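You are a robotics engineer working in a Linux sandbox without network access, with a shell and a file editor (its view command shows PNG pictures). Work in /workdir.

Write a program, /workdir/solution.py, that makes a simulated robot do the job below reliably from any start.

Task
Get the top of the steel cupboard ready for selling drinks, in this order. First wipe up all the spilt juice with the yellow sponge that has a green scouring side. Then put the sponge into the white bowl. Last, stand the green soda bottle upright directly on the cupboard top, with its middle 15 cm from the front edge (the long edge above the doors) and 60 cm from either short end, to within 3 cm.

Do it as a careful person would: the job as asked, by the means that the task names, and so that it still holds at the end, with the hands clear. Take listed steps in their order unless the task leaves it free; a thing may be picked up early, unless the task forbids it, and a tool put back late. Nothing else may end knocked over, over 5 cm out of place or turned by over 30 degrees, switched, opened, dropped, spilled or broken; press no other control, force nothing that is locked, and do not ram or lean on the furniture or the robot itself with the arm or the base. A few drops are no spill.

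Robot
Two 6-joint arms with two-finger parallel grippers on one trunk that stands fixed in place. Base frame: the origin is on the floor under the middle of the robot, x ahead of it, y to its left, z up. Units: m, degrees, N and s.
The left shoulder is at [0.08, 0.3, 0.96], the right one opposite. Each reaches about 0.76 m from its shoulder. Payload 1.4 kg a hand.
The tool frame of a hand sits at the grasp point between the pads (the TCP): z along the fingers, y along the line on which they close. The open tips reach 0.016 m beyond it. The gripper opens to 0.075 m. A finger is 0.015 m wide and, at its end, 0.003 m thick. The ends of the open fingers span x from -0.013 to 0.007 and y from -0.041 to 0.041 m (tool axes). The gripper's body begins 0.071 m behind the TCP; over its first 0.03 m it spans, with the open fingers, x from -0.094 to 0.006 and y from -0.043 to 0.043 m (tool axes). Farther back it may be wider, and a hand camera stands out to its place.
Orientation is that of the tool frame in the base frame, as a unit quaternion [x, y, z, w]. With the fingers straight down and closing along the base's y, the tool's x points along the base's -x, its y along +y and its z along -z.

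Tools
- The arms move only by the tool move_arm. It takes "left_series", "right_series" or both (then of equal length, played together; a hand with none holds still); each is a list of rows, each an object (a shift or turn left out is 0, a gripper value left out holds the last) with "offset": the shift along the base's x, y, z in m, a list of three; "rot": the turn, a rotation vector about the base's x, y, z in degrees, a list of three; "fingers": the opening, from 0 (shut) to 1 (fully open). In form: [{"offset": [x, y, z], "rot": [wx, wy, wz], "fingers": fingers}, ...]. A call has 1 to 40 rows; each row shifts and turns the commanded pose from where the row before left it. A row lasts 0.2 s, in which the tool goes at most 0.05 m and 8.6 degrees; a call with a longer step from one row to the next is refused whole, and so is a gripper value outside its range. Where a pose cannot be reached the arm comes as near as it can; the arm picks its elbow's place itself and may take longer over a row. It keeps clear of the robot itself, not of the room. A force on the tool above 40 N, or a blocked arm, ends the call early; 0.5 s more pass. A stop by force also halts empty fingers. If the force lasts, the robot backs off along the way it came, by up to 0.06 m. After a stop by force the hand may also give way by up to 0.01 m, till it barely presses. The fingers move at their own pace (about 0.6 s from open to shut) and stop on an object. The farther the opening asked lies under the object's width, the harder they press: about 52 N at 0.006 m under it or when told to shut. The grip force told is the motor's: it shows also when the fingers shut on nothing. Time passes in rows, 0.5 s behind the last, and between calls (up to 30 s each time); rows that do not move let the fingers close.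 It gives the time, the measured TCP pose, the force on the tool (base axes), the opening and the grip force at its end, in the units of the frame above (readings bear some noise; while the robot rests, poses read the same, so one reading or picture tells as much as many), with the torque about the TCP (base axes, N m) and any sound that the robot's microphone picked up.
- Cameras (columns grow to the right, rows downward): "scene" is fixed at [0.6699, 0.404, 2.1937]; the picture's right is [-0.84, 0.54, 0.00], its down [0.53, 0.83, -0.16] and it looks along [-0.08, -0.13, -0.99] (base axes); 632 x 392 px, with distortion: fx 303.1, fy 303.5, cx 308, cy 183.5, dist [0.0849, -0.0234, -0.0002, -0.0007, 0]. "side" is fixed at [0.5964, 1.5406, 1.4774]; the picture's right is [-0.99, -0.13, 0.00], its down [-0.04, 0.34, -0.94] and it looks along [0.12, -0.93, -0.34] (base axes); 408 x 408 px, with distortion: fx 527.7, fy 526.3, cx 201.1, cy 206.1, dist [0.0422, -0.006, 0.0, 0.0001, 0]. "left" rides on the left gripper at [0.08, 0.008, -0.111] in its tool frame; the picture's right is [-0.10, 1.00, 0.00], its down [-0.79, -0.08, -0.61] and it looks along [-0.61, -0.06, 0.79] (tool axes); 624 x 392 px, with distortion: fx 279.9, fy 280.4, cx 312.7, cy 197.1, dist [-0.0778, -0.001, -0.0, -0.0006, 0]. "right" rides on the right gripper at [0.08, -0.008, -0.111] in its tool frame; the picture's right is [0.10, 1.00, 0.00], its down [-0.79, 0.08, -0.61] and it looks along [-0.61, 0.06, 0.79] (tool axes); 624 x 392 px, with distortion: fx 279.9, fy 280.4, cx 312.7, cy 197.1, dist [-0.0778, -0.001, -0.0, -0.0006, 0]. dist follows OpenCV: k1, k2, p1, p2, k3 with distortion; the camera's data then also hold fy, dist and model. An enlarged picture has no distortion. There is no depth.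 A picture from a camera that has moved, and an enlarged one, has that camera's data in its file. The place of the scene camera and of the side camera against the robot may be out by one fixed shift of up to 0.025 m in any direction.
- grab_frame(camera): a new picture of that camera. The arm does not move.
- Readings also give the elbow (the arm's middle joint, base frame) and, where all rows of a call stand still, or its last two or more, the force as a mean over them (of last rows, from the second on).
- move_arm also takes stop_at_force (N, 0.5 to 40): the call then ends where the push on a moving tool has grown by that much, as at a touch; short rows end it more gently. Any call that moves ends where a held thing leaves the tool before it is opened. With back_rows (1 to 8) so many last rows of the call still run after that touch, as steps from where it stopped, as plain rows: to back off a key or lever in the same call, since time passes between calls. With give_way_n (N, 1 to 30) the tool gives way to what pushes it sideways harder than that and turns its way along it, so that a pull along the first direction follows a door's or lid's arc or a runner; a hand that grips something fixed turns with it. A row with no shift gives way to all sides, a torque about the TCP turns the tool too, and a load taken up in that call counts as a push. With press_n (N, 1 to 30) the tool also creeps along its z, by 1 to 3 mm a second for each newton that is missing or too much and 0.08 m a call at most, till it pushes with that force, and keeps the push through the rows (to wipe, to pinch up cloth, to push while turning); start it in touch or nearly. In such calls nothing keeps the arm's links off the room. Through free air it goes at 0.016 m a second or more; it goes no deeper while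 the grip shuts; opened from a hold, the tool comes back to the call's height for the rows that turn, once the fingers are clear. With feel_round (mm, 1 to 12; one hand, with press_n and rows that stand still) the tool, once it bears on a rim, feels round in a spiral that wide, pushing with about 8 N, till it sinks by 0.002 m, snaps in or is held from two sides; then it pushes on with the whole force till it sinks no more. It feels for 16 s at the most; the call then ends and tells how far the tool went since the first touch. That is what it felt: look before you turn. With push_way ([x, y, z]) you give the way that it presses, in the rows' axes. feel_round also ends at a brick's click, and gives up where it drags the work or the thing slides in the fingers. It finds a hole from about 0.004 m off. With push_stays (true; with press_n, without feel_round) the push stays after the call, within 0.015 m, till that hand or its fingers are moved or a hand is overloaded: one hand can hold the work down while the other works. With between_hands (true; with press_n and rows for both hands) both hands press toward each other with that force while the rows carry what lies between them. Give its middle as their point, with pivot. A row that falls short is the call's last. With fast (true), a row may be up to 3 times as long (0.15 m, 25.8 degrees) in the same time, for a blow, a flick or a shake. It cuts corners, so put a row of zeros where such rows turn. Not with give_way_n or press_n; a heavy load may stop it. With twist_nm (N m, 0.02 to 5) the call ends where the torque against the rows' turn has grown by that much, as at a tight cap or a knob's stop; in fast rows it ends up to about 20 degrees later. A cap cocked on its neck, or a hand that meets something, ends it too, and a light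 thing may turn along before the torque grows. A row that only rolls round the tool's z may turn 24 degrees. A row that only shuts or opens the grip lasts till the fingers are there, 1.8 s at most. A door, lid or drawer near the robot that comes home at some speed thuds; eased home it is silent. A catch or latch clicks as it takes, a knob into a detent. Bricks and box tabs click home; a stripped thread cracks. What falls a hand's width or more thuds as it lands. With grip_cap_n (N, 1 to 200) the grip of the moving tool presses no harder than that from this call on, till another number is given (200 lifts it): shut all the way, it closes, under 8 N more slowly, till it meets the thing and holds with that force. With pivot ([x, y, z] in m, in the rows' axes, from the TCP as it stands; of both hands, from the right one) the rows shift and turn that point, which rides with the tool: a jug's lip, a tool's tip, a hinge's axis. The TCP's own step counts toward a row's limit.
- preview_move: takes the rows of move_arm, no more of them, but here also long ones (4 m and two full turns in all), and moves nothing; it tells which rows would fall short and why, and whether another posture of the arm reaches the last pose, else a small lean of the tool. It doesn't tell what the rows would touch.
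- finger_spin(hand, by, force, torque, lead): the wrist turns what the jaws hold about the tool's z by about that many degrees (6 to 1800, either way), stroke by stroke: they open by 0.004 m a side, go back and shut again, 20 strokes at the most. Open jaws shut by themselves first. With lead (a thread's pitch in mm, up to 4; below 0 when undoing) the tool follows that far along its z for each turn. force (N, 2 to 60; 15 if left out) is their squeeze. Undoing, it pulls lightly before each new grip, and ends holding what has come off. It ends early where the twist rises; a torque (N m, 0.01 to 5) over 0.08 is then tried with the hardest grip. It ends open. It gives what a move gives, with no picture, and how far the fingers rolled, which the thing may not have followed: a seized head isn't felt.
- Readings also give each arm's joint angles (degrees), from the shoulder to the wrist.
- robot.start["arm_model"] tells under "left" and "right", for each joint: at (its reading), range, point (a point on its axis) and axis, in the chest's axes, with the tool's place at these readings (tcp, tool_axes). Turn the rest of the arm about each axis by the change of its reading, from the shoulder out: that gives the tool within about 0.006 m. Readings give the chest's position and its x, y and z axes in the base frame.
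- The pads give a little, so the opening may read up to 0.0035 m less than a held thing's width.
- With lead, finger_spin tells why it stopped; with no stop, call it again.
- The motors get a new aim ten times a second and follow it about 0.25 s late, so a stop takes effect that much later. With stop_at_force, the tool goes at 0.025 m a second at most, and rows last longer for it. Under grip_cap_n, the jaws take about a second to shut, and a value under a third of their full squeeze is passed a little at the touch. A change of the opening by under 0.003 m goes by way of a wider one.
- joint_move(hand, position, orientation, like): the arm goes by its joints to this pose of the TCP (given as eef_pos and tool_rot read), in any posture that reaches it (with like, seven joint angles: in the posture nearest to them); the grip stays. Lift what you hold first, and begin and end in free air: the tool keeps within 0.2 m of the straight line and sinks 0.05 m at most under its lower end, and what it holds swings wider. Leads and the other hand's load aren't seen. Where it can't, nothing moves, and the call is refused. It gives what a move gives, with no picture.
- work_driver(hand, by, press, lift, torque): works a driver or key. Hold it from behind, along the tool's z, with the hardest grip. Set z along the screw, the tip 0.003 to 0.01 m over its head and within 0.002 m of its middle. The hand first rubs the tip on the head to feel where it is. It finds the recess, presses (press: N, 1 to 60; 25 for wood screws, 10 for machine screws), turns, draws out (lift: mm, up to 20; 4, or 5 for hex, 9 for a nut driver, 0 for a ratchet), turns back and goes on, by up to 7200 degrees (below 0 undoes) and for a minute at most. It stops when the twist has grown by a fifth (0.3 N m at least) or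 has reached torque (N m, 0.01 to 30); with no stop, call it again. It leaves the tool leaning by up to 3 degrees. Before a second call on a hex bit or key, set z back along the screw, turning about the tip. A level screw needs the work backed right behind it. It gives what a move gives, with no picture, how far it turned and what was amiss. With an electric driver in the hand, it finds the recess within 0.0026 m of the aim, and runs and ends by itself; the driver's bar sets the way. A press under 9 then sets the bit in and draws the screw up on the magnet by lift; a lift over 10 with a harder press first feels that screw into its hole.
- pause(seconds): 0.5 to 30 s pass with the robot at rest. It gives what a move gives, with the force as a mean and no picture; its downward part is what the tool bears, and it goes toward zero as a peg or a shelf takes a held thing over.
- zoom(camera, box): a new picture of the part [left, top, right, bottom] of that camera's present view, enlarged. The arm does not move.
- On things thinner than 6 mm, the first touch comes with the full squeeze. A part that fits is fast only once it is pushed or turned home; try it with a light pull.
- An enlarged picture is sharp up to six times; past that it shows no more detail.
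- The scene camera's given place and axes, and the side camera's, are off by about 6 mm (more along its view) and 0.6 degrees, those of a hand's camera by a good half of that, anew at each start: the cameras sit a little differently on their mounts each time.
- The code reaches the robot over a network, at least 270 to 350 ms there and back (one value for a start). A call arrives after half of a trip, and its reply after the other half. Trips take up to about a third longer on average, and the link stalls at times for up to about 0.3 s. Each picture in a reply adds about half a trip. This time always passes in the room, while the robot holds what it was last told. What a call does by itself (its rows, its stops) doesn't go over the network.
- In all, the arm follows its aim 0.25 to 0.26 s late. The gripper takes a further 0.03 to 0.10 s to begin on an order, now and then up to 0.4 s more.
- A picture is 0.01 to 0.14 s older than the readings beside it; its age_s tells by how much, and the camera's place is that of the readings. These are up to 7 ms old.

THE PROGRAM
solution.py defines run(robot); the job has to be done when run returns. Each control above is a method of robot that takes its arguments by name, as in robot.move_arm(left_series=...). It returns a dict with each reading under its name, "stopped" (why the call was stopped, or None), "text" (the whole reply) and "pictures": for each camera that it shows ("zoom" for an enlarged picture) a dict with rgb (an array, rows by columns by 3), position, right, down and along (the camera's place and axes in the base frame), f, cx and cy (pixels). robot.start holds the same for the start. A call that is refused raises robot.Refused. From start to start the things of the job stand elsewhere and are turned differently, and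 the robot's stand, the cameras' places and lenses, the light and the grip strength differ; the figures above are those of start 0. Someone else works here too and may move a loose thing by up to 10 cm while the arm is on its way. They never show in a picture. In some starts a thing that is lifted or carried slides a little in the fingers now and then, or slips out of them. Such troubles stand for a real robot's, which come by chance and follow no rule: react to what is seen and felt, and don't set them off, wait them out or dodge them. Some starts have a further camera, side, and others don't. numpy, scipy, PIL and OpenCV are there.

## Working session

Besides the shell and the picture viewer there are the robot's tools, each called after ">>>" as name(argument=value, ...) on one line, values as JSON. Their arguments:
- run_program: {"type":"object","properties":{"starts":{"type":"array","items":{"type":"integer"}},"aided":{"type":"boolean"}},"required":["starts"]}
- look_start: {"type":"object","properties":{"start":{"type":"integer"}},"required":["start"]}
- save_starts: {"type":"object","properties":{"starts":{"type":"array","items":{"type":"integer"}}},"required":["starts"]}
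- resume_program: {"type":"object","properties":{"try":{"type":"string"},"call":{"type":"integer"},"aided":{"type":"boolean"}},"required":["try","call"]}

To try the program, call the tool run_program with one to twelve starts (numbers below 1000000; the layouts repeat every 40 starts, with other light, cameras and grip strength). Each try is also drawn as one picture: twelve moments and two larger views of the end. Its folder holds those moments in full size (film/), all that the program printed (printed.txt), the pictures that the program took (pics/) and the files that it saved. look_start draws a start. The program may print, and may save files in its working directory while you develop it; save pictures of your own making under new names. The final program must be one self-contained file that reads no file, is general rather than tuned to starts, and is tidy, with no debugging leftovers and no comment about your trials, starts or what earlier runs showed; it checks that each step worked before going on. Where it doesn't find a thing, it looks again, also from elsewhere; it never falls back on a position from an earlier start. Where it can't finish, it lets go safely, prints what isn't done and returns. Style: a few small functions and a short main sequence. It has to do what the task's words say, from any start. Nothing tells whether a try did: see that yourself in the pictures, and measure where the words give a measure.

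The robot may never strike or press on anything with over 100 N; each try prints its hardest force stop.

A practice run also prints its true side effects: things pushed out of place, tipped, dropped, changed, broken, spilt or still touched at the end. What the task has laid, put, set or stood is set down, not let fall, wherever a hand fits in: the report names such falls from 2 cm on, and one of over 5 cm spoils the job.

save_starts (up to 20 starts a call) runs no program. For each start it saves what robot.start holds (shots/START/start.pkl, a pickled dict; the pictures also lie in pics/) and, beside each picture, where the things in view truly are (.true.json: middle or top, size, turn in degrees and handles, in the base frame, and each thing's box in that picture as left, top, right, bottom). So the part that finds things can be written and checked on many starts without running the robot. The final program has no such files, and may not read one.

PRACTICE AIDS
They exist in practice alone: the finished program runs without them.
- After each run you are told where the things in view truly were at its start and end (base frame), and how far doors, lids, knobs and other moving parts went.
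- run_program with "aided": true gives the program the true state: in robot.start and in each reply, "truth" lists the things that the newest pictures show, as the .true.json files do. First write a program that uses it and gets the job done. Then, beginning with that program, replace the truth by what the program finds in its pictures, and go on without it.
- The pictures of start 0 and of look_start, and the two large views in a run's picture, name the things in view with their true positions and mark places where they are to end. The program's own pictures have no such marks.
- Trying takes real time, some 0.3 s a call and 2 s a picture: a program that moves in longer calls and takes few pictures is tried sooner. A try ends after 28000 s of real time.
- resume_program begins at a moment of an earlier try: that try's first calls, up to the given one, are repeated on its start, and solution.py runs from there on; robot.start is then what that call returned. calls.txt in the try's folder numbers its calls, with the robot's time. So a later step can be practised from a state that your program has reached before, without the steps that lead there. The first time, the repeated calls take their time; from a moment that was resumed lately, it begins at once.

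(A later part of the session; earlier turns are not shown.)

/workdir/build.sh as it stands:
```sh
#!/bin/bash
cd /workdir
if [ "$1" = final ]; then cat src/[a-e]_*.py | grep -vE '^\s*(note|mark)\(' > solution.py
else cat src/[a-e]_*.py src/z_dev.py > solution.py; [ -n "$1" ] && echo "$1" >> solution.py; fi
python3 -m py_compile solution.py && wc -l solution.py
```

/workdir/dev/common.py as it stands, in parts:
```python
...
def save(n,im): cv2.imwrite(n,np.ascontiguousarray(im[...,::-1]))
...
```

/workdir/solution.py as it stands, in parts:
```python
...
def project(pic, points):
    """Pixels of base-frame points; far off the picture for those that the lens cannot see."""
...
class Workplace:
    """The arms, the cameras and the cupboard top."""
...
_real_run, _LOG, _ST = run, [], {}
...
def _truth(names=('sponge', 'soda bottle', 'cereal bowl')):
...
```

```bash
cd /workdir/dev; for s in 24 23; do tac ../runs/036_start$s/out.txt | sed -n '/MARK released/,/^hold/p' | tac | grep -v '^bowl score' | sed 's/| soda[^|]*//' | cut -c1-150; done | grep -vE 'pinched|hold|MARK (laid|lifted)'; grep -E 'MARK (laid|before)' ../runs/036_start21/out.txt | head -4 | cut -c1-90; ls ../runs/036_start21/pics | grep -c side
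```

```text
  move left rows 6 load -1.0 at [0.5543 0.2346 0.9267] err [-0.6 -1.2  1.7] dq [-0.1 -0.4  0.4 -0.4  0.1  0.1] w 0.0455
  move left rows 24 load 0.0 at [0.5438 0.2386 0.9252] err [-0.1  1.3  0.2] dq [ 0.1 -0.1  0.1  0.  -0.2  0.1] w 0.0743
MARK before grip t 77.6 call 39 sponge [0.568, 0.232, 0.916] yaw 174 | cereal [0.815, 0.15, 0.934]
  move left rows 6 load 0.0 at [0.5446 0.2393 0.9553] err [ 0.7  0.7 -2.3] dq [ 0.1  0.3 -0.2  0.3 -0.1 -0. ] w 0.0493
  move left rows 8 load 0.0 at [0.5446 0.2378 1.0265] err [-0.  -1.5 -1.4] dq [-0.2  0.1 -0.1  0.3 -0.  -0. ] w 0.0493
  move left rows 18 load 0.0 at [0.6957 0.168  1.0241] err [-0.8 -1.6 -1.9] dq [-0.2  0.   0.1  0.2  0.   0.2] w 0.0493
track 2 -1 width 57
bowl [0.8267 0.143 ]
  move left rows 21 load 0.0 at [0.7908 0.1518 1.0226] err [-0.7  1.6 -3.4] dq [ 0.2 -0.3  0.9 -0.   0.4  0.1] w 0.0493
track -9 -6 width 57
track 0 1 width 58
bowl [0.8207 0.141 ]
  move left rows 15 load 0.0 at [0.7703 0.1547 0.9824] err [ 3.5 -0.6 16.4] dq [-0.   0.2 -2.2 -0.2 -0.1  0.1] w 0.0493
MARK in bowl t 102.7 call 50 sponge [0.788, 0.154, 0.967] yaw 168 | cereal [0.811, 0.151, 0.937] tilt 6
MARK released t 106.7 call 53 sponge [0.785, 0.153, 0.952] yaw 167 | cereal [0.814, 0.15, 0.934]
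  move left rows 8 load -1.0 at [0.4986 0.2186 0.9261] err [-0.7 -0.3  1.1] dq [-0.1 -0.2 -0.1  0.4  0.   0.1] w 0.0425
  move left rows 25 load 0.0 at [0.4874 0.22   0.9219] err [-1.3 -0.9 -3.1] dq [-0.2  0.  -0.   0.7 -0.   0.2] w 0.0751
MARK before grip t 128.0 call 68 sponge [0.517, 0.193, 0.916] yaw 169 | cereal [0.758, -0.045, 0.934]
  move left rows 6 load 0.0 at [0.4883 0.2199 0.9571] err [ 0.8 -0.5  1.3] dq [ 0.  -0.1 -0.2  0.2  0.2  0. ] w 0.0423
  move left rows 9 load 0.0 at [0.4879 0.2199 1.0294] err [-0.4  0.   1.4] dq [-0.1 -0.3 -0.2  0.6 -0.2 -0. ] w 0.0423
  move left rows 23 load 0.0 at [0.641  0.0313 1.0257] err [-1.1 -1.1 -0.3] dq [-0.1 -0.1 -0.1  0.5  0.3  0.1] w 0.0423
track -1 4 width 57
bowl [ 0.7629 -0.021 ]
  move left rows 20 load 0.0 at [ 0.7112 -0.0014  1.0262] err [-1.9 -1.2  0.2] dq [-0.1  0.  -0.6  1.1  0.3 -0. ] w 0.0423
track -2 0 width 58
bowl [ 0.7629 -0.021 ]
  move left rows 18 load 0.0 at [0.6998 0.0069 0.9843] err [ 5.  -1.5 17.8] dq [ 0.  -1.   0.5 -2.7 -0.3 -0.2] w 0.0425
MARK in bowl t 153.8 call 77 sponge [0.725, -0.03, 0.972] yaw 155 | cereal [0.756, -0.044, 0.936] tilt 4
MARK released t 158.6 call 80 sponge [0.729, -0.032, 0.952] yaw 158 | cereal [0.754, -0.044, 0.937] tilt 6
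MARK before grip t 27.5 call 17 sponge [0.492, 0.29, 0.916] yaw 67 | soda b [0.57, -0.15, 
MARK laid t 73.2 call 40 sponge [0.511, 0.294, 0.916] yaw 175 | soda b [0.57, -0.15, 1.02]
MARK before grip t 80.2 call 42 sponge [0.511, 0.294, 0.916] yaw 175 | soda b [0.57, -0.15
MARK before grip t 87.2 call 45 sponge [0.512, 0.307, 0.916] yaw 172 | soda b [0.57, -0.15
2
```

```bash
cd /workdir; cat > src/x1.py <<'E'
def _real_run(robot):
    work = Workplace(robot); _ST['hand'] = 'left'
    c = np.array([0.51, 0.29, 0.92])
    def snap():
        for cam, rad in (('side', 0.09), ('scene', 0.12)):
            p = robot.grab_frame(camera=cam)['pictures'][cam]
            uv = np.clip(project(p, c + rad * np.r_[np.eye(3), -np.eye(3)]), 0, p['rgb'].shape[1::-1])
            robot.zoom(camera=cam, box=[int(v) for v in (*uv.min(0), *uv.max(0))])
        robot.grab_frame(camera='left')
    snap()
    r = robot.move_arm(left_series=[{'fingers': 0.6}] * 2, grip_cap_n=10); print(r['left_width'], r['left_eef_pos'], _truth(('sponge',)))
    snap()
E
./build.sh; sed -i 's/^        self.camera = carried(robot.start\["pictures"\]\[name\].*/        return/' solution.py; cat src/x1.py >> solution.py
```

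```text
1095 solution.py
```

>>> resume_program(try="036_start21", call=42, aided=true)

```text
start 21: the program ran to its end; ended at 87 s after 11 calls; force stops 0; side effects: sponge is still touched; picture: runs/037_start21/film.png
truly, at the start (base frame, m): sponge middle [0.492, 0.29, 0.916]; cereal bowl middle [0.753, 0.189, 0.934], turned 82.0 degrees; soda bottle middle [0.57, -0.15, 1.02], turned 0.0 degrees; steel cupboard top top [0.742, 0.1, 0.9], turned -90.0 degrees; plastic plate middle [0.57, -0.15, 0.906], turned 0.0 degrees; lid middle [0.57, -0.15, 1.132], turned 0.0 degrees; urn tap lever middle [0.703, -0.28, 1.073], turned to 0.0 degrees (shut 0.0, open 60.0); urn heat dial middle [0.75, -0.22, 0.951], turned to 180.0 degrees (shut 180.0, open 0.0); right steel cupboard sliding door middle [0.514, -0.166, 0.528], slid to 0.0 (shut 0.0, open 0.44); dish cloth middle [0.651, 0.519, 0.901]; left steel cupboard sliding door middle [0.492, 0.366, 0.528], slid to 0.0 (shut 0.0, open 0.44)
truly, at the end (base frame, m): sponge middle [0.511, 0.304, 0.916]; cereal bowl middle [0.753, 0.189, 0.934], turned 82.0 degrees; soda bottle middle [0.57, -0.15, 1.02], turned 0.0 degrees; steel cupboard top top [0.742, 0.1, 0.9], turned -90.0 degrees; dish cloth middle [0.651, 0.519, 0.901]; lid middle [0.57, -0.15, 1.132], turned 0.0 degrees; plastic plate middle [0.57, -0.15, 0.906], turned 0.0 degrees; lunch box clip middle [0.87, 0.28, 0.945], turned to 0.0 degrees (shut 0.0, open 95.0); urn tap lever middle [0.703, -0.28, 1.073], turned to 0.0 degrees (shut 0.0, open 60.0); left steel cupboard sliding door middle [0.492, 0.366, 0.528], slid to 0.0 (shut 0.0, open 0.44); urn heat dial middle [0.75, -0.22, 0.951], turned to 180.0 degrees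 (shut 180.0, open 0.0)
truly, parts that move: urn tap lever turns from 0 (shut) to 60 (open) degrees: 0 at the start, 0 to 0 on the way, 0 at the end; urn heat dial turns from 180 (shut) to 0 (open) degrees: 180 at the start, 180 to 180 on the way, 180 at the end; right steel cupboard sliding door slides from 0 (shut) to 440 (open) mm: 0 at the start, 0 to 0 on the way, 0 at the end; left steel cupboard sliding door slides from 0 (shut) to 440 (open) mm: 0 at the start, 0 to 0 on the way, 0 at the end; lunch box clip turns from 0 (shut) to 95 (open) degrees: 0 at the start, 0 to 0 on the way, 0 at the end; lunch box lid turns from 0 (shut) to 105 (open) degrees: -0 at the start, -0 to -0 on the way, -0 at the end
```

```bash
cd /workdir/dev; ls ../runs/037_start21/pics | grep png | tr '\n' ' '; python3 - <<'E'
from PIL import Image
import glob
f=[x for x in sorted(glob.glob('../runs/037_start21/pics/*.png')) if 'zoom' in x or 'left' in x][-6:]
im=Image.new('RGB',(1200,720))
for k,x in enumerate(f):
    a=Image.open(x).convert('RGB')
    if 'left' in x: a=a.crop((130,0,500,333))
    im.paste(a.resize((400,360)).point(lambda v:min(255,int(v*1.4))),(400*(k%3),360*(k//3)))
im.save('v.png')
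E
```

```text
054_side.png 055_zoom.png 056_scene.png 057_zoom.png 058_left.png 060_side.png 062_zoom.png 063_scene.png 064_zoom.png 065_left.png 
```

View /workdir/dev/v.png

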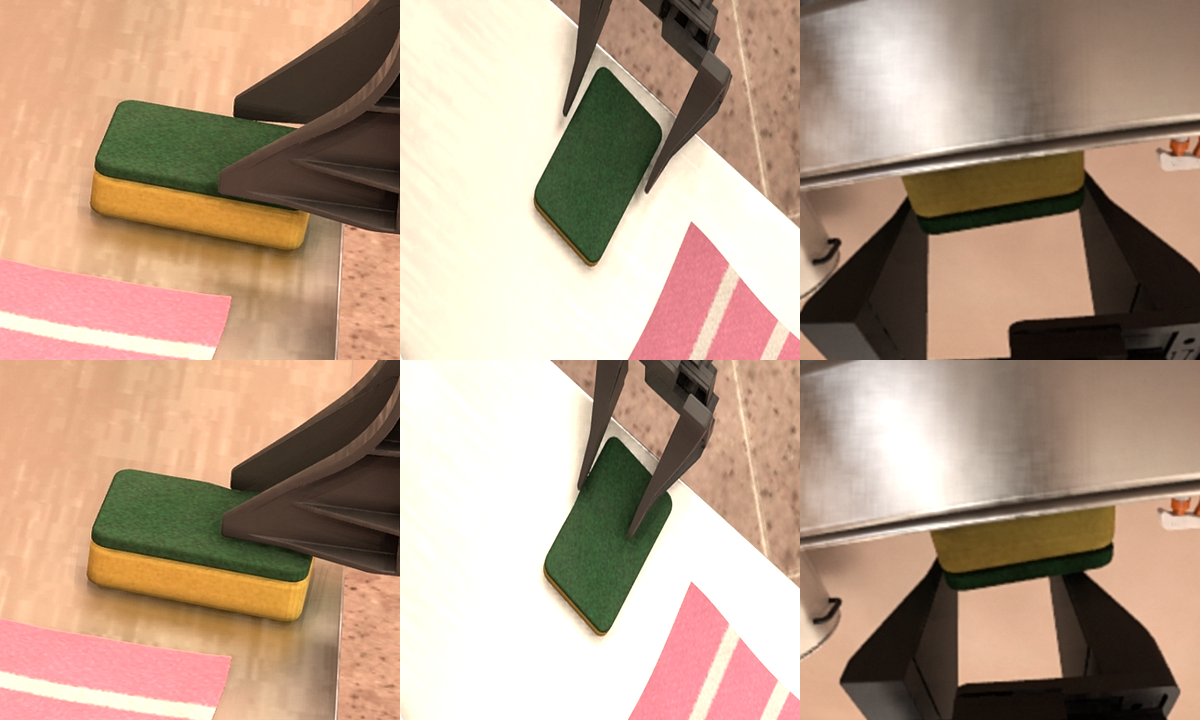

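```bash
cd /workdir; ls; cat build.sh; wc -l src/*.py; cat src/a_head.py src/d_arm.py
```

```text
__pycache__
build.sh
dev
pics
runs
shots
solution.py
src
src_bak1
src_bak2
src_bak3
start0
#!/bin/bash
cd /workdir
if [ "$1" = final ]; then cat src/[a-e]_*.py | grep -vE '^\s*(note|mark)\(' > solution.py
else cat src/[a-e]_*.py src/z_dev.py > solution.py; [ -n "$1" ] && echo "$1" >> solution.py; fi
python3 -m py_compile solution.py && wc -l solution.py
   54 src/a_head.py
  233 src/b_vision.py
   89 src/c_fit.py
  216 src/d_arm.py
  458 src/e_job.py
   12 src/x1.py
   45 src/z_dev.py
 1107 total
"""Wipe up the juice, put the sponge into the bowl, stand the bottle at its place.

Places are measured in the overhead picture. A hand camera then tells how the
hand really stands against them, so that the errors of both drop out.
"""
from collections import namedtuple

import cv2
import numpy as np
from scipy import ndimage, optimize, signal
from scipy.spatial.transform import Rotation

TOP = 0.90                          # height of the cupboard top
TOP_LENGTH, TOP_DEPTH = 1.21, 0.60
GOAL_FROM_FRONT = 0.15
SPONGE_LENGTH, SPONGE_WIDTH, SPONGE_HEIGHT = 0.091, 0.061, 0.031
BOWL_RADIUS, BOWL_HEIGHT = 0.075, 0.068
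BOTTLE_HEIGHT, BOTTLE_RADIUS, CAP_RADIUS, BOTTLE_WEIGHT = 0.236, 0.031, 0.016, 5.1
ARM_BASES = {"left": np.array([0.06, 0.3, 0.96]), "right": np.array([0.06, -0.3, 0.96])}
UP = np.array([0.0, 0.0, 1.0])

Top = namedtuple("Top", "front middle")             # x of the front edge, y midway between the ends
Sponge = namedtuple("Sponge", "place heading")
Hold = namedtuple("Hold", "pitch back")             # of the hand, and how far the TCP is behind a thing's middle
Model = namedtuple("Model", "shapes least_green gap lowest")    # convex clouds of points, and how they show


class GiveUp(Exception):
    """A step cannot be finished."""


class Upset(Exception):
    """Something was not as expected; the step starts afresh."""


def unit(heading):
    """Level unit vector for a heading in degrees."""
    return np.array([np.cos(np.radians(heading)), np.sin(np.radians(heading)), 0.0])


def at(place, height):
    """The point at this height over a place on the cupboard top."""
    return np.array([place[0], place[1], TOP + height])


def apart(a, b):
    """Level distance between two places."""
    return float(np.hypot(a[0] - b[0], a[1] - b[1]))


def ring(centre, radius):
    return centre + radius * np.array([unit(a) for a in range(0, 360, 10)])




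# ---------------------------------------------------------------- the arms

UPPER_ARM, FOREARM, WRIST, FOREARM_KINK = 0.264, 0.25224, 0.0738, 13.76
SHOULDER_OUT, WRIST_TO_TCP = 0.02, np.array([0.044, 0.0, 0.1665])
HAND_LEVER = WRIST_TO_TCP + [0, 0, WRIST]
LOWEST_JOINTS, HIGHEST_JOINTS = np.array([-140, -85, 28, -86, -86, -115]), np.array([140, 115, 170, 86, 86, 115])
STIFFNESS = np.array([80, 80, 80, 10, 10, 10])                  # N m per radian
STICTION = np.array([0.25, 0.75, 0.65, 0.6, 0.3, 0.3])          # degrees that each joint trails its aim


def tool(heading, pitch):
    """The axes of a hand that points along a heading, raised by pitch from straight down."""
    return Rotation.from_euler("ZY", [heading, 180 - pitch], degrees=True).as_matrix()


def turn_between(start, end):
    return Rotation.from_matrix(end @ start.T).as_rotvec(degrees=True)


def turned(axes, turn):
    return Rotation.from_rotvec(turn, degrees=True).as_matrix() @ axes


def eased(count):
    """Shares of a way that starts and ends gently."""
    return (1 - np.cos(np.linspace(0, np.pi, count + 1)[1:])) / 2


def quickening(count):
    """Shares of a way that starts gently and ends at speed."""
    return 2 * eased(2 * count)[:count]


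def joints_for(base, place, axes):
    """The six joint angles for a TCP pose; with a straight elbow where it lies out of reach."""
    x, y, z = place - axes @ WRIST_TO_TCP - base
    swing = np.arctan2(y, x)
    lean, yaw, roll = (Rotation.from_euler("z", -swing) * Rotation.from_matrix(axes)).as_euler("YXZ")
    lean = (lean + np.pi / 4) % (2 * np.pi) - np.pi / 4
    out, up = np.hypot(x, y) - SHOULDER_OUT - WRIST * np.sin(lean), z - WRIST * np.cos(lean)
    bend = np.arccos(np.clip((out ** 2 + up ** 2 - UPPER_ARM ** 2 - FOREARM ** 2) / (2 * UPPER_ARM * FOREARM), -1, 1))
    shoulder = np.arctan2(out, up) - np.arctan2(FOREARM * np.sin(bend), UPPER_ARM + FOREARM * np.cos(bend))
    elbow = bend + np.radians(FOREARM_KINK)
    return np.degrees([swing, shoulder, elbow, lean - shoulder - elbow, yaw, roll])


def pose_for(base, joints):
    swing, shoulder, elbow, wrist, yaw, roll = np.radians(joints)
    leans = np.array([shoulder, shoulder + elbow - np.radians(FOREARM_KINK), shoulder + elbow + wrist])
    links = np.array([UPPER_ARM, FOREARM, WRIST])
    axes = (Rotation.from_euler("z", swing) * Rotation.from_euler("YXZ", [leans[2], yaw, roll])).as_matrix()
    out = SHOULDER_OUT + links @ np.sin(leans)
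    return base + out * unit(joints[0]) + links @ np.cos(leans) * UP + axes @ WRIST_TO_TCP, axes


def sag_per_newton(base, joints):
    """The degrees by which each joint's aim must lead to bear one newton at the TCP."""
    height = pose_for(base, joints)[0][2]
    levers = np.array([pose_for(base, joints + step)[0][2] - height for step in 0.1 * np.eye(6)]) / np.radians(0.1)
    return np.degrees(levers / STIFFNESS)


class Arm:
    """One arm. Its poses are those of the overhead picture: the readings, shifted and twisted at the wrist."""

    def __init__(self, robot, name):
        self.robot, self.name, self.reading = robot, name, robot.start
        self.base = ARM_BASES[name]
        self.side = np.sign(self.base[1])
        self.shift, self.twist = np.zeros(3), np.eye(3)
        self.aim = self.read()
        self.load, self.trim = 0.0, np.zeros(6)
        self.holding = self.aim_unsure = False
        self.camera = carried(robot.start["pictures"][name], self.read(), (np.zeros(3), np.eye(3)))
        self.camera_error = np.array([0, mount_error(self.camera, self.width()), 0])
        self.camera["position"] = self.camera["position"] + self.camera_error

    def read(self):
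        return (np.array(self.reading[self.name + "_eef_pos"]),
                Rotation.from_quat(self.reading[self.name + "_tool_rot"]).as_matrix())

    def pose(self):
        place, axes = self.read()
        return place + self.shift + (axes @ self.twist - axes) @ HAND_LEVER, axes @ self.twist

    def width(self):
        return self.reading[self.name + "_width"]

    def outward(self, place):
        """The heading from the arm's base to a place."""
        return np.degrees(np.arctan2(place[1] - self.base[1], place[0] - self.base[0]))

    def joints(self, place, axes):
        read_axes = axes @ self.twist.T
        return joints_for(self.base, place - self.shift + (read_axes - axes) @ HAND_LEVER, read_axes)

    def reaches(self, place, axes, margin=0):
        joints = self.joints(place, axes)
        return (joints > LOWEST_JOINTS + margin).all() and (joints < HIGHEST_JOINTS - margin).all()

    def nearest_joints(self, place, axes):
        """The joint angles for a pose, drawn in toward the arm's base as far as is needed."""
        for back in np.arange(0, 0.06, 0.001):
            joints = self.joints(place - back * unit(self.outward(place)), axes)
            if joints[2] >= LOWEST_JOINTS[2]:
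                return np.clip(joints, LOWEST_JOINTS, HIGHEST_JOINTS)
        raise Upset("the place is out of reach")

    def send(self, poses, fingers=None, **options):
        rows = []
        for place, axes in poses:
            offset, turn = place - self.aim[0], turn_between(self.aim[1], axes)
            parts = 1 + int(max(np.linalg.norm(offset) / 0.049, np.linalg.norm(turn) / 8.5))
            row = {"offset": (offset / parts).tolist(), "rot": (turn / parts).tolist()}
            rows += parts * [row if fingers is None else {**row, "fingers": fingers}]
            self.aim = place, axes
        for first in range(0, len(rows), 40):
            self.reading = self.robot.move_arm(**{self.name + "_series": rows[first:first + 40]}, **options)
            if self.reading["stopped"]:
                self.aim, self.load, self.aim_unsure = self.read(), 0.0, True
                raise Upset(f"the {self.name} arm stopped: {self.reading['stopped']}")
        if self.holding and self.width() < 0.015:
            self.holding = False
            raise Upset("the fingers are empty")

    def follow(self, path, fingers=None):
        """Go through rows of joint angles and load. The aims lead by what friction and the load hold back."""
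        now = joints_for(self.base, *self.read())
        lead = joints_for(self.base, *self.aim) - now - self.trim - self.load * sag_per_newton(self.base, now)
        friction = np.clip(lead, -STICTION, STICTION)
        unexplained = lead - friction
        poses = []
        for share, (joints, self.load) in zip(eased(len(path)), path):
            friction, now = np.clip(friction + 4 * (joints - now), -STICTION, STICTION), joints
            lead = friction + self.load * sag_per_newton(self.base, joints) + self.trim + (1 - share) * unexplained
            poses.append(pose_for(self.base, np.clip(joints + lead, LOWEST_JOINTS - 1.5, HIGHEST_JOINTS + 1.5)))
        self.send(poses, fingers)
        note('  move', self.name, 'rows', len(path), 'load', self.load, 'at', self.pose()[0], 'err', (1000 * (self.read()[0] - pose_for(self.base, now)[0])).round(1), 'dq', (joints_for(self.base, *self.read()) - now).round(1), 'w', self.width())

    def swing(self, place, axes, fingers=None):
        """Go to a pose by the joints, through free air."""
        start, end = joints_for(self.base, *self.read()), self.nearest_joints(place, axes)
        count = 3 + int(max(30 * np.linalg.norm(place - self.pose()[0]), np.linalg.norm(end - start) / 5.5))
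        self.follow([(start + share * (end - start), 0.0) for share in eased(count)], fingers)

    def line(self, start, end):
        """The joint angles along the straight line between two poses, and the degrees gone up to each."""
        turn = turn_between(start[1], end[1])
        joints = np.array([self.nearest_joints(start[0] + share * (end[0] - start[0]), turned(start[1], share * turn))
                           for share in np.linspace(0, 1, 16)])
        return joints, np.r_[0, np.cumsum(np.linalg.norm(np.diff(joints, axis=0), axis=1) + 1e-6)]

    def slide_through(self, legs):
        """Go in straight lines, in one call. Each leg is a pose, the load at its end and its rows' shares of the way.

        The joints, not the hand, start and stop gently: a jolt sets the stretched arm swinging.
        """
        path, start, start_load = [], self.pose(), self.load
        for end, load, shares in legs:
            joints, gone = self.line(start, end)
            path += [(np.array([np.interp(share * gone[-1], gone, joint) for joint in joints.T]),
                      start_load + share * (load - start_load)) for share in shares]
            start, start_load = end, load
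        self.follow(path)

    def slide(self, place, axes=None, speed=0.1, load=0.0):
        """Go to a pose in a straight line. The load is a weight to bear, or below zero a push down."""
        start = self.pose()
        end = place, start[1] if axes is None else axes
        count = max(7.5 * np.linalg.norm(place - start[0]) / speed, self.line(start, end)[1][-1] / 3.5)
        self.slide_through([(end, load, eased(2 + int(count + 1.2 * abs(load - self.load))))])

    def settle(self, place, axes, within=0.003):
        """Trim the aims till the free hand rests at a pose."""
        goal = self.nearest_joints(place, axes)
        for _ in range(3):
            if np.linalg.norm(pose_for(self.base, goal)[0] - self.read()[0]) < within:
                return
            self.trim = np.clip(self.trim + 0.5 * (goal - joints_for(self.base, *self.read())), -1.5, 1.5)
            self.slide(place, axes, speed=0.05)

    def grip(self, opening, **options):
        self.send([self.aim] * 2, opening, **options)

    def wait(self, seconds):
        self.send([self.aim] * int(seconds / 0.2))

    def picture(self):
        """The hand camera's picture, with the place and axes that the camera has as last seen."""
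        pic = self.robot.grab_frame(camera=self.name)["pictures"][self.name]
        place, axes = self.pose()
        return carried(pic, self.read(), (place + axes @ self.camera_error, axes))

    def align(self, model, leeway):
        """Learn from the hand's picture how the hand really stands to a thing; returns by how much that changed."""
        place, axes = self.pose()
        fit = fit_hand(self.picture(), place, model, leeway)
        if fit is None or np.linalg.norm(fit[0][:2]) > 0.015 + 2 * leeway:
            raise Upset("the thing is not where it was")
        self.twist = self.twist @ axes.T @ fit[1] @ axes
        self.shift = self.shift + place + fit[0] - self.pose()[0]
        note('  aligned', (1000 * self.shift).round(1), turn_between(np.eye(3), self.twist).round(1))
        return np.linalg.norm(fit[0])

    def rest(self):
        """Draw back in front of the cupboard, out of the overhead camera's way."""
        place, axes = np.array([0.33, 0.35 * self.side, 1.03]), tool(0, 30)
        self.shift, self.twist, self.trim = np.zeros(3), np.eye(3), np.zeros(6)
        self.swing(place, axes)
        if self.aim_unsure:
            self.reading = self.robot.joint_move(hand=self.name, position=place.tolist(),
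                                                 orientation=Rotation.from_matrix(axes).as_quat().tolist(),
                                                 like=self.reading[self.name + "_joint angles"])
            self.aim, self.aim_unsure = (place, axes), False
```

```bash
cd /workdir; cat src/e_job.py src/z_dev.py
```

```text
# ---------------------------------------------------------------- looking round

class Workplace:
    """The arms, the cameras and the cupboard top."""

    def __init__(self, robot):
        self.robot = robot
        self.arms = self.left, self.right = Arm(robot, "left"), Arm(robot, "right")
        self.top = None

    def overhead(self):
        return self.robot.grab_frame(camera="scene")["pictures"]["scene"]

    def close_up(self, place, radius):
        pic = self.robot.start["pictures"]["scene"]
        pixels = np.clip(project(pic, ring(at(place, 0.03), radius)), 0, pic["rgb"].shape[1::-1])
        box = [int(v) for v in (*pixels.min(0), *pixels.max(0))]
        return self.robot.zoom(camera="scene", box=box)["pictures"]["zoom"]

    def views(self):
        """Pictures of the top, each from somewhere else."""
        yield self.overhead()
        yield self.overhead()
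        for arm in self.arms:
            if not arm.holding:
                for heading in (0, -30 * arm.side):
                    arm.swing(np.array([0.36, 0.25 * arm.side, 1.13]), tool(heading, 28))
                    pic = arm.picture()
                    arm.rest()
                    yield pic
        if "side" in self.robot.start["pictures"]:
            yield self.robot.grab_frame(camera="side")["pictures"]["side"]

    def find(self, name, finder):
        for pic in self.views():
            found = finder(pic, self.top) if self.top else finder(pic)
            if found is not None:
                note('found', name, found if name != 'juice' else (found.mean(0), len(found)))
                return found
        raise GiveUp(f"I cannot find the {name}")


def attempts(step, work, count=6):
    """Run a step till it tells that it is done; after an upset, let go, draw back and begin it again."""
    for _ in range(count):
        try:
            if step():
                return
        except Upset as upset:
            print("Trying again:", upset)
            withdraw(work)
    raise GiveUp("it did not work in several attempts")


def withdraw(work):
    """Set down what the hands hold, let go and draw back."""
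    for arm in work.arms:
        place, axes = arm.pose()
        if place[0] > 0.37:
            down, arm.holding = 0.025 * (arm.holding and arm.width() > 0.015), False
            arm.slide(place - down * UP, speed=0.04)
            arm.grip(1)
            arm.slide(place - 0.08 * unit(arm.outward(place)) + 0.04 * UP)
            arm.rest()


# ---------------------------------------------------------------- the sponge

STEEP = Hold(51, 0.022)             # the hold for wiping
BOWL_PITCH = 72                     # the flattest at which the hand's camera clears the top beside the bowl
GRIP_HEIGHT, CARRY_HEIGHT = 0.025, 0.025


def sponge_pose(place, heading, up=0.0, hold=STEEP):
    """The hand's pose at the rear of a sponge whose underside is so far up over a place."""
    return at(place, GRIP_HEIGHT + up) - hold.back * unit(heading), tool(heading, hold.pitch)


def before_sponge(place, heading, up):
    """The hand's pose on the slanting way down to a sponge."""
    return sponge_pose(at(place, 0) - 0.4 * up * unit(heading), heading, up)


def lengthwise(arm, sponge):
    """The heading along the sponge that points away from the arm."""
    outward = arm.outward(sponge.place)
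    return outward + (sponge.heading - outward + 90) % 180 - 90


def can_take(arm, place, heading):
    return all(arm.reaches(*before_sponge(place, heading, up)) for up in (0, 0.04))


def free_place(work, pic, wish, farthest):
    """The spot of bare steel with room for the sponge that lies nearest to the wish."""
    plan = plan_of_top(pic, 0, work.top)
    taken = (plan.red + plan.blue > 0.2) | (plan.blue > 0.3) | ~plan.on(work.top, 0.005)
    bowl = find_bowl(pic, work.top)
    if bowl is not None:
        taken |= plan.within(bowl, BOWL_RADIUS + 0.01)
    room = ndimage.distance_transform_edt(~ndimage.binary_opening(taken, iterations=2)) * plan.step
    beyond = np.maximum(np.hypot(plan.x - work.left.base[0], plan.y - work.left.base[1]) - farthest, 0)
    return plan.peak(4 * np.minimum(room, 0.065) - 4 * beyond - np.hypot(plan.x - wish[0], plan.y - wish[1]))[0]


def turn_sponge(arm, sponge, goal):
    """With the fingertips on its back, draw the sponge to the goal and turn it to point at the arm."""
    def tips(place, heading, up=0.0):
        return at(place, SPONGE_HEIGHT + 0.009 + up) - 0.013 * unit(heading), tool(heading, pitch)

    pitch = np.interp(apart(sponge.place - arm.shift[:2], arm.base), [0.6, 0.67], [46, 56])
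    outward = arm.outward(sponge.place)
    off = lengthwise(arm, sponge) - arm.outward(goal)
    turn = -np.sign(off) * np.clip(abs(off) - 10, 0, 65)
    headings = [outward - share * turn for share in (0.5, 0.4, 0.3, 0.2, 0.1)]
    heading = next((h for h in headings if arm.reaches(*tips(sponge.place, h, 0.03), 4)), outward)
    while abs(turn) > 5 and not arm.reaches(*tips(goal, heading + turn), 2):
        turn *= 0.9
    note('turn', turn, 'from', heading, 'to', goal)
    arm.swing(*tips(sponge.place, heading, 0.03), fingers=0.5)
    arm.align(sponge_model(sponge), 0.006)
    arm.slide(*tips(sponge.place, heading, 0.01))
    arm.slide(*tips(sponge.place, heading), load=-3.0)
    arm.slide(*tips(goal, heading + turn), speed=0.05, load=-3.0)
    arm.slide(*tips(goal, heading + turn, 0.05))
    arm.grip(1)


def pinch(arm, place, heading, hold):
    """Grip the sponge and lift it. Fingers that sink in far have caught only its upper edge, and go lower."""
    for again in (True, True, False):
        arm.slide(*sponge_pose(place, heading, hold=hold), speed=0.05)
        arm.settle(*sponge_pose(place, heading, hold=hold), within=0.004)
        mark('before grip')
        arm.grip(0.52, grip_cap_n=10)
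        note('pinched', arm.width())
        if arm.width() > 0.041 or not again:
            break
        arm.grip(1)
        arm.shift = arm.shift + 0.004 * UP
    arm.grip(0)
    arm.holding = True
    arm.slide(arm.pose()[0] + 0.033 * UP, speed=0.06)
    mark('lifted')


def take_sponge(work):
    """Take the sponge by its long sides. One that lies awkwardly is only turned; returns whether it is held."""
    arm = work.left
    sponge = work.find("sponge", find_sponge)
    heading, nearer = lengthwise(arm, sponge), free_place(work, work.overhead(), sponge.place, 0.55)
    handy = can_take(arm, sponge.place, heading)
    arm.swing(*before_sponge(sponge.place, heading if handy else arm.outward(sponge.place), 0.07), fingers=1)
    arm.align(sponge_model(sponge), 0.015)
    if not (handy and can_take(arm, sponge.place, heading)):
        turn_sponge(arm, sponge, nearer)
        arm.rest()
        return False
    for _ in range(3):
        arm.slide(*before_sponge(sponge.place, heading, 0.04))
        arm.settle(*before_sponge(sponge.place, heading, 0.04))
        if arm.align(sponge_model(sponge), 0.006) < 0.0025:
            break
    pinch(arm, sponge.place, heading, STEEP)
    return True


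def carry(arm, place, bowl):
    """Bring the held sponge low over a place, passing in front of the bowl."""
    start = arm.pose()[0]
    start = start + STEEP.back * unit(arm.outward(start))
    stops = [place]
    if min(apart(point, bowl) for point in np.linspace(start[:2], place[:2], 12)) < BOWL_RADIUS + 0.06:
        radius = apart(bowl, arm.base) - BOWL_RADIUS - 0.065
        stops = [arm.base + min(radius, apart(end, arm.base)) * unit(arm.outward(end)) for end in (start, place)] + stops
    arm.slide(at(arm.pose()[0], GRIP_HEIGHT + CARRY_HEIGHT))
    for stop in stops:
        arm.slide(*sponge_pose(stop, arm.outward(stop), CARRY_HEIGHT), speed=0.15)


def sponge_offset(arm, pic, hold):
    """How far the far end of the held sponge is seen from where it should be; zero if it is hidden."""
    place, axes = arm.pose()
    along = axes @ tool(0, hold.pitch)[0]
    end = place + (hold.back + SPONGE_LENGTH / 2) * along + (SPONGE_HEIGHT - GRIP_HEIGHT) * UP
    plan = Plan(pic, end[2] - TOP, end, 0.1, 0.001)
    parts = blobs((greenness(plan.red, plan.blue) > 0.2) & plan.seen & plan.within(end, 0.07), 500)
    if not parts:
        return np.zeros(3)
    heading = np.degrees(np.arctan2(along[1], along[0]))
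    ways = np.array([unit(heading), unit(heading + 90)])
    ahead, aside = ways[:, :2] @ (plan.points(max(parts, key=np.sum)) - end[:2]).T
    tip = np.percentile(ahead, 98)
    right, left = np.percentile(aside[ahead > tip - 0.02], [2, 98])
    note('track', round(1000 * tip), round(500 * (left + right)), 'width', round(1000 * (left - right)))
    return [tip, (left + right) / 2] @ ways if left - right > SPONGE_WIDTH - 0.015 else np.zeros(3)


def track_sponge(work, hold):
    """Correct the left hand's place by the sponge that it holds, once that is seen to stay put."""
    for _ in range(3):
        pic = work.overhead()
        offset = sponge_offset(work.left, pic, hold)
        work.left.shift = work.left.shift + offset
        if np.linalg.norm(offset) < 0.008:
            break
        work.left.wait(1.0)
    return pic


def wipe(work, juice, bowl):
    """Draw the sponge sideways over the juice, row by row."""
    arm = work.left
    middle = juice.mean(0)
    heading = arm.outward(middle)
    ways = np.array([unit(heading)[:2], unit(heading + 90)[:2]])
    ahead, aside = ((juice - middle) @ ways.T).T
    spare = SPONGE_LENGTH / 2 - 0.02
    rows = sorted([ahead.min() + spare, ahead.max() - spare])
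    sides = [aside.max() + 0.015, aside.min() - 0.015]

    def spot(row, side):
        place = middle + np.array([row, side]) @ ways
        while apart(place + (SPONGE_LENGTH / 2) * ways[0], bowl) < BOWL_RADIUS + 0.005:
            place = place - 0.003 * ways[0]
        return place

    start = spot(rows[0], sides[0] + 0.03)
    carry(arm, start, bowl)
    track_sponge(work, STEEP)
    arm.slide(*sponge_pose(start, heading, 0.003))
    arm.slide(*sponge_pose(start, heading, 0), load=-2.0)
    mark('pressing')
    for row, side in ((0, 1), (1, 1), (1, 0), (0, 0)):
        arm.slide(*sponge_pose(spot(rows[row], sides[side]), heading, 0), speed=0.07, load=-2.0)
        mark('stroke')


def parking_place(work):
    """A free spot for the sponge at the front edge, left of the middle."""
    return free_place(work, work.overhead(), (work.top.front + 0.07, work.top.middle + 0.19), 0.6)


def wipe_up(work):
    """Wipe till no juice is to be seen."""
    juice = work.find("juice", find_juice)
    middle = juice.mean(0)

    def step():
        nonlocal juice
        if not work.left.holding and not take_sponge(work):
            return False
        bowl = work.find("bowl", find_bowl)
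        wipe(work, juice, bowl)
        carry(work.left, parking_place(work), bowl)
        plan = Plan(work.close_up(middle, 0.15), 0, middle, 0.13, 0.001)
        left_over = ndimage.binary_opening(juice_mask(plan, work.top) & plan.within(middle, 0.1), iterations=2)
        note('left over', left_over.sum())
        if left_over.sum() > 15:
            juice = plan.points(left_over)
        return left_over.sum() <= 15

    attempts(step, work, 10)


def flatten_grip(arm, place, hold):
    """Lay the sponge down and take it again with a flat hand, which reaches farther into the bowl.

    This is done at the front edge, where the hand's camera can hang below the top.
    """
    heading = arm.outward(place)
    arm.slide(*sponge_pose(place, heading, 0), speed=0.05, load=-1.0)
    arm.holding = False
    arm.grip(1)
    mark('laid')
    pinch(arm, place, heading, hold)


def bowl_pose(arm, bowl, back, up=0.0, pitch=BOWL_PITCH):
    heading = arm.outward(bowl)
    return at(bowl, BOWL_HEIGHT - 0.002 + up) - back * unit(heading), tool(heading, pitch)


def lay_in_bowl(work, bowl, hold):
    arm = work.left
    arm.slide(at(arm.pose()[0], BOWL_HEIGHT + 0.06))
    for before in (0.1, 0.0, 0.0):
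        arm.slide(*bowl_pose(arm, bowl, hold.back + before, 0.06, hold.pitch), speed=0.15)
        seen = find_bowl(track_sponge(work, hold), work.top, near=bowl)
        note('bowl', seen)
        if seen is not None and apart(seen, bowl) > 0.013:
            bowl = seen
        elif not before:
            break
    arm.slide(*bowl_pose(arm, bowl, hold.back), speed=0.03)
    mark('in bowl')
    arm.holding = False
    for opening in (0.7, 0.85, 1.0):
        arm.grip(opening)
    mark('released')
    arm.slide(*bowl_pose(arm, bowl, hold.back + 0.03, 0.06, hold.pitch))
    arm.rest()


def stow_sponge(work):
    """Lay the sponge into the bowl, till it is seen there. For a far bowl it is held nearer to its end."""
    arm = work.left

    def step():
        if not arm.holding:
            if sponge_in_bowl(work):
                return True
            if not take_sponge(work):
                return False
        bowl, place = work.find("bowl", find_bowl), parking_place(work)
        if apart(place, arm.pose()[0]) > STEEP.back + 0.02:
            carry(arm, place, bowl)
        hold = Hold(84, 0.024 if arm.reaches(*bowl_pose(arm, bowl, 0.036)) else 0.033)
        note('hold', hold)
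        flatten_grip(arm, place, hold)
        try:
            lay_in_bowl(work, bowl, hold)
        finally:
            if arm.holding:
                for up in (0.1, 0.025):
                    arm.slide(*sponge_pose(place, arm.outward(place), up, hold))
        return False

    attempts(step, work, 8)


def sponge_in_bowl(work):
    bowl = work.find("bowl", find_bowl)
    plan = Plan(work.close_up(bowl, 0.15), 0.05, bowl, 0.13)
    sponge = sponge_colours(plan) & plan.seen
    inside = (sponge & plan.within(bowl, BOWL_RADIUS)).sum() * plan.step ** 2
    outside = (sponge & plan.within(bowl, BOWL_RADIUS + 0.03)).sum() * plan.step ** 2 - inside
    note('in bowl', inside, outside)
    return inside > 0.4 * SPONGE_LENGTH * SPONGE_WIDTH and outside < 0.15 * inside


# ---------------------------------------------------------------- the bottle

WAIST_HEIGHT, WAIST, BOTTLE_CLEARANCE = 0.085, Hold(76, -0.008), 0.022
LOADED_REACH = 0.69


def bottle_pose(arm, place, back=0.0, up=0.0):
    heading = arm.outward(place)
    return at(place, WAIST_HEIGHT + up) - (WAIST.back + back) * unit(heading), tool(heading, WAIST.pitch)


def take_bottle(arm, place):
    """Grip the bottle at its waist; higher if it leans, lest the camera touch the top. Returns by how much."""
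    arm.swing(*bottle_pose(arm, place, 0.13, 0.04), fingers=1)
    arm.align(bottle_model(place), 0.015)
    for _ in range(3):
        arm.slide(*bottle_pose(arm, place, 0.09, 0.035))
        arm.settle(*bottle_pose(arm, place, 0.09, 0.035))
        if arm.align(bottle_model(place), 0.005) < 0.006:
            break
    higher = np.interp(np.linalg.norm(turn_between(np.eye(3), arm.twist)), [7, 13], [0, 0.02])
    arm.slide(*bottle_pose(arm, place, 0.05, higher), speed=0.05)
    arm.settle(*bottle_pose(arm, place, 0.05, higher))
    arm.slide(*bottle_pose(arm, place, 0, higher), speed=0.05)
    mark('before grip')
    arm.grip(0, grip_cap_n=200)
    mark('gripped')
    arm.holding = True
    return higher


def label_view(arm):
    """The near side of the held bottle, unrolled: a row for each millimetre, from just over the fingers down."""
    down, angle = np.meshgrid(np.arange(-0.016, 0.08, 0.001), np.radians(np.arange(-44, 45, 2)), indexing="ij")
    points = np.dstack([WAIST.back - BOTTLE_RADIUS * np.cos(angle), BOTTLE_RADIUS * np.sin(angle), -down])
    view = brightness_at({**arm.camera, "rgb": arm.picture()["rgb"]}, points @ tool(0, WAIST.pitch), 1.5)
    return view - cv2.GaussianBlur(view, (0, 0), 5)


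def slid_down(arm, first_view):
    """How far the bottle has slid down in the fingers since a view of its label."""
    likeness = cv2.matchTemplate(label_view(arm), first_view[4:40, 7:-7], cv2.TM_CCOEFF_NORMED).max(1)
    note('slid', likeness.argmax() - 4, 'likeness', round(float(likeness.max()), 2))
    if likeness.max() < 0.4 or likeness.argmax() > 52 or arm.width() < 0.045:
        raise Upset("the bottle has slipped")
    return 0.001 * (likeness.argmax() - 4)


def move_bottle(arm, place, goal, higher):
    """Carry the bottle low, set it down and let go.

    It leaves its plate in short stages, raised by what it has slid, so that it drags nothing along.
    The loaded arm trails its aim far and would count as blocked when idle, so those stages end at speed.
    """
    def leg(spot, shares):
        return bottle_pose(arm, spot, up=BOTTLE_CLEARANCE + slid), BOTTLE_WEIGHT, shares

    first_view, slid = label_view(arm), higher
    legs = [(arm.pose(), BOTTLE_WEIGHT, eased(8)), leg(place, eased(6))]
    for _ in range(4 if apart(place, goal) > 0.14 else 0):
        place = place + 0.032 * (goal - place) / apart(place, goal)
        arm.slide_through([*legs, leg(place, quickening(4))])
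        mark('borne')
        slid = higher + slid_down(arm, first_view)
        legs = [leg(place, eased(5))]
    down = [(bottle_pose(arm, goal, up=slid - 0.004), load, eased(7)) for load in (BOTTLE_WEIGHT, 0.0)]
    arm.slide_through([*legs, leg(goal, eased(12)), *down])
    mark('unloaded')
    arm.holding = False
    arm.grip(0.85)
    arm.grip(1)
    mark('open')
    arm.slide(arm.pose()[0] - 0.1 * unit(arm.outward(goal)), speed=0.06)
    mark('back')
    arm.rest()


def stand_bottle(work):
    """Stand the bottle at its place, by way of a spot that both arms reach if need be, till it is seen there."""
    goal = np.array([work.top.front + GOAL_FROM_FRONT, work.top.middle])
    between = np.array([work.top.front + 0.08, np.clip(0, goal[1] - 0.05, goal[1] + 0.05)])

    def too_far(arm):
        return apart(goal, arm.base) > LOADED_REACH

    def step():
        place = work.find("bottle", find_bottle)
        note('bottle off', (1000 * (place - goal)).round(1))
        if apart(place, goal) < 0.014:
            return True
        arm = min(work.arms, key=lambda arm: apart(place, arm.base) + 0.05 * too_far(arm))
        move_bottle(arm, place, between if too_far(arm) else goal, take_bottle(arm, place))
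        return False

    attempts(step, work, 10)


# ---------------------------------------------------------------- the job

def run(robot):
    work = Workplace(robot)
    steps = [(wipe_up, "wiping up the juice"), (stow_sponge, "putting the sponge into the bowl"),
             (stand_bottle, "standing the bottle at its place")]
    try:
        for arm in work.arms:
            arm.slide(arm.pose()[0] + [-0.02, 0, 0.08], speed=0.2)
            arm.rest()
        work.top = work.find("cupboard top", find_top)
        while steps:
            steps[0][0](work)
            steps.pop(0)
        print("The job is done.")
    except (GiveUp, Upset, robot.Refused) as trouble:
        print(f"Not done: {'; '.join(words for _, words in steps)} ({trouble}).")
        withdraw(work)


# ---- development wrapper
import sys, pickle, traceback
np.set_printoptions(precision=4, suppress=True, linewidth=220)
_real_run, _LOG, _ST = run, [], {}
def note(*a): print(*a)
def _truth(names=('sponge', 'soda bottle', 'cereal bowl')):
    T = {t['name']: t for t in _ST['r'].get('truth', [])}; o = []
    for n in names:
        if n in T:
            t = T[n]; o.append(f"{n[:6]} {t['centre']}" + (f" tilt {t['tilt']}" if t.get('tilt') else '') + (f" foot {t['foot_top_z'][0]}" if n == 'soda bottle' else ''))
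            if n == 'sponge' and 'corners' in t:
                c = np.array(t['corners']); e = max([c[1]-c[0]+c[2]-c[3], c[2]-c[1]+c[3]-c[0]], key=lambda v: np.linalg.norm(v[:2]))
                o[-1] += f" yaw {np.degrees(np.arctan2(e[1], e[0])) % 180:.0f}"
    return ' | '.join(o)
def mark(tag):
    print('MARK', tag, 't', _ST['r'].get('t'), 'call', _ST['n'], _truth())
    if tag in SNAP and 'side' in _ST['robot'].start['pictures']:
        p = _ST['robot'].start['pictures']['side']; c = np.array(_ST['r'][_ST['hand'] + '_eef_pos'])
        uv = np.clip(project(p, c + 0.14 * np.r_[np.eye(3), -np.eye(3)]), 0, p['rgb'].shape[1::-1])
        try: _ST['robot'].zoom(camera='side', box=[int(v) for v in (*uv.min(0), *uv.max(0))])
        except Exception as e: print('snap failed', e)
class _Rec:
    def __init__(s, robot): s._r = robot; s.start = robot.start; s.Refused = robot.Refused
    def __getattr__(s, name):
        def call(**kw):
            r = getattr(s._r, name)(**kw); _ST['n'] += 1
            if 't' in r: _ST['r'] = r
            if name == 'move_arm': _ST['hand'] = 'left' if 'left_series' in kw else 'right'
            if name in ('grab_frame', 'zoom'): _LOG.append(('pic', r, kw, _ST['r'], kw['camera']))
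            else: _LOG.append((name, r, kw))
            if r.get('stopped') or any('reach' in k or 'sound' in k or 'hear' in k for k in r):
                print('!!', {k: v for k, v in r.items() if not k.startswith(('left_', 'right_', 'chest', 'truth', 'text', 'pictures'))}, _truth())
            return r
        return call
def run(robot):
    sys.stdout = open('out.txt', 'w'); rec = _Rec(robot); _ST.update(r=robot.start, n=0, robot=rec); _LOG.append(('start', robot.start, None))
    try: mark('start'); _real_run(rec); mark('end')
    except Exception: traceback.print_exc(file=sys.stdout)
    finally:
        pickle.dump(_LOG, open('log.pkl', 'wb')); sys.stdout.flush(); sys.stdout = sys.__stdout__
        for l in open('out.txt'):
            if l.startswith(('Trying', 'Not done', 'The job', 'Traceback')): print(l.rstrip()[:150])
SNAP = ()
```

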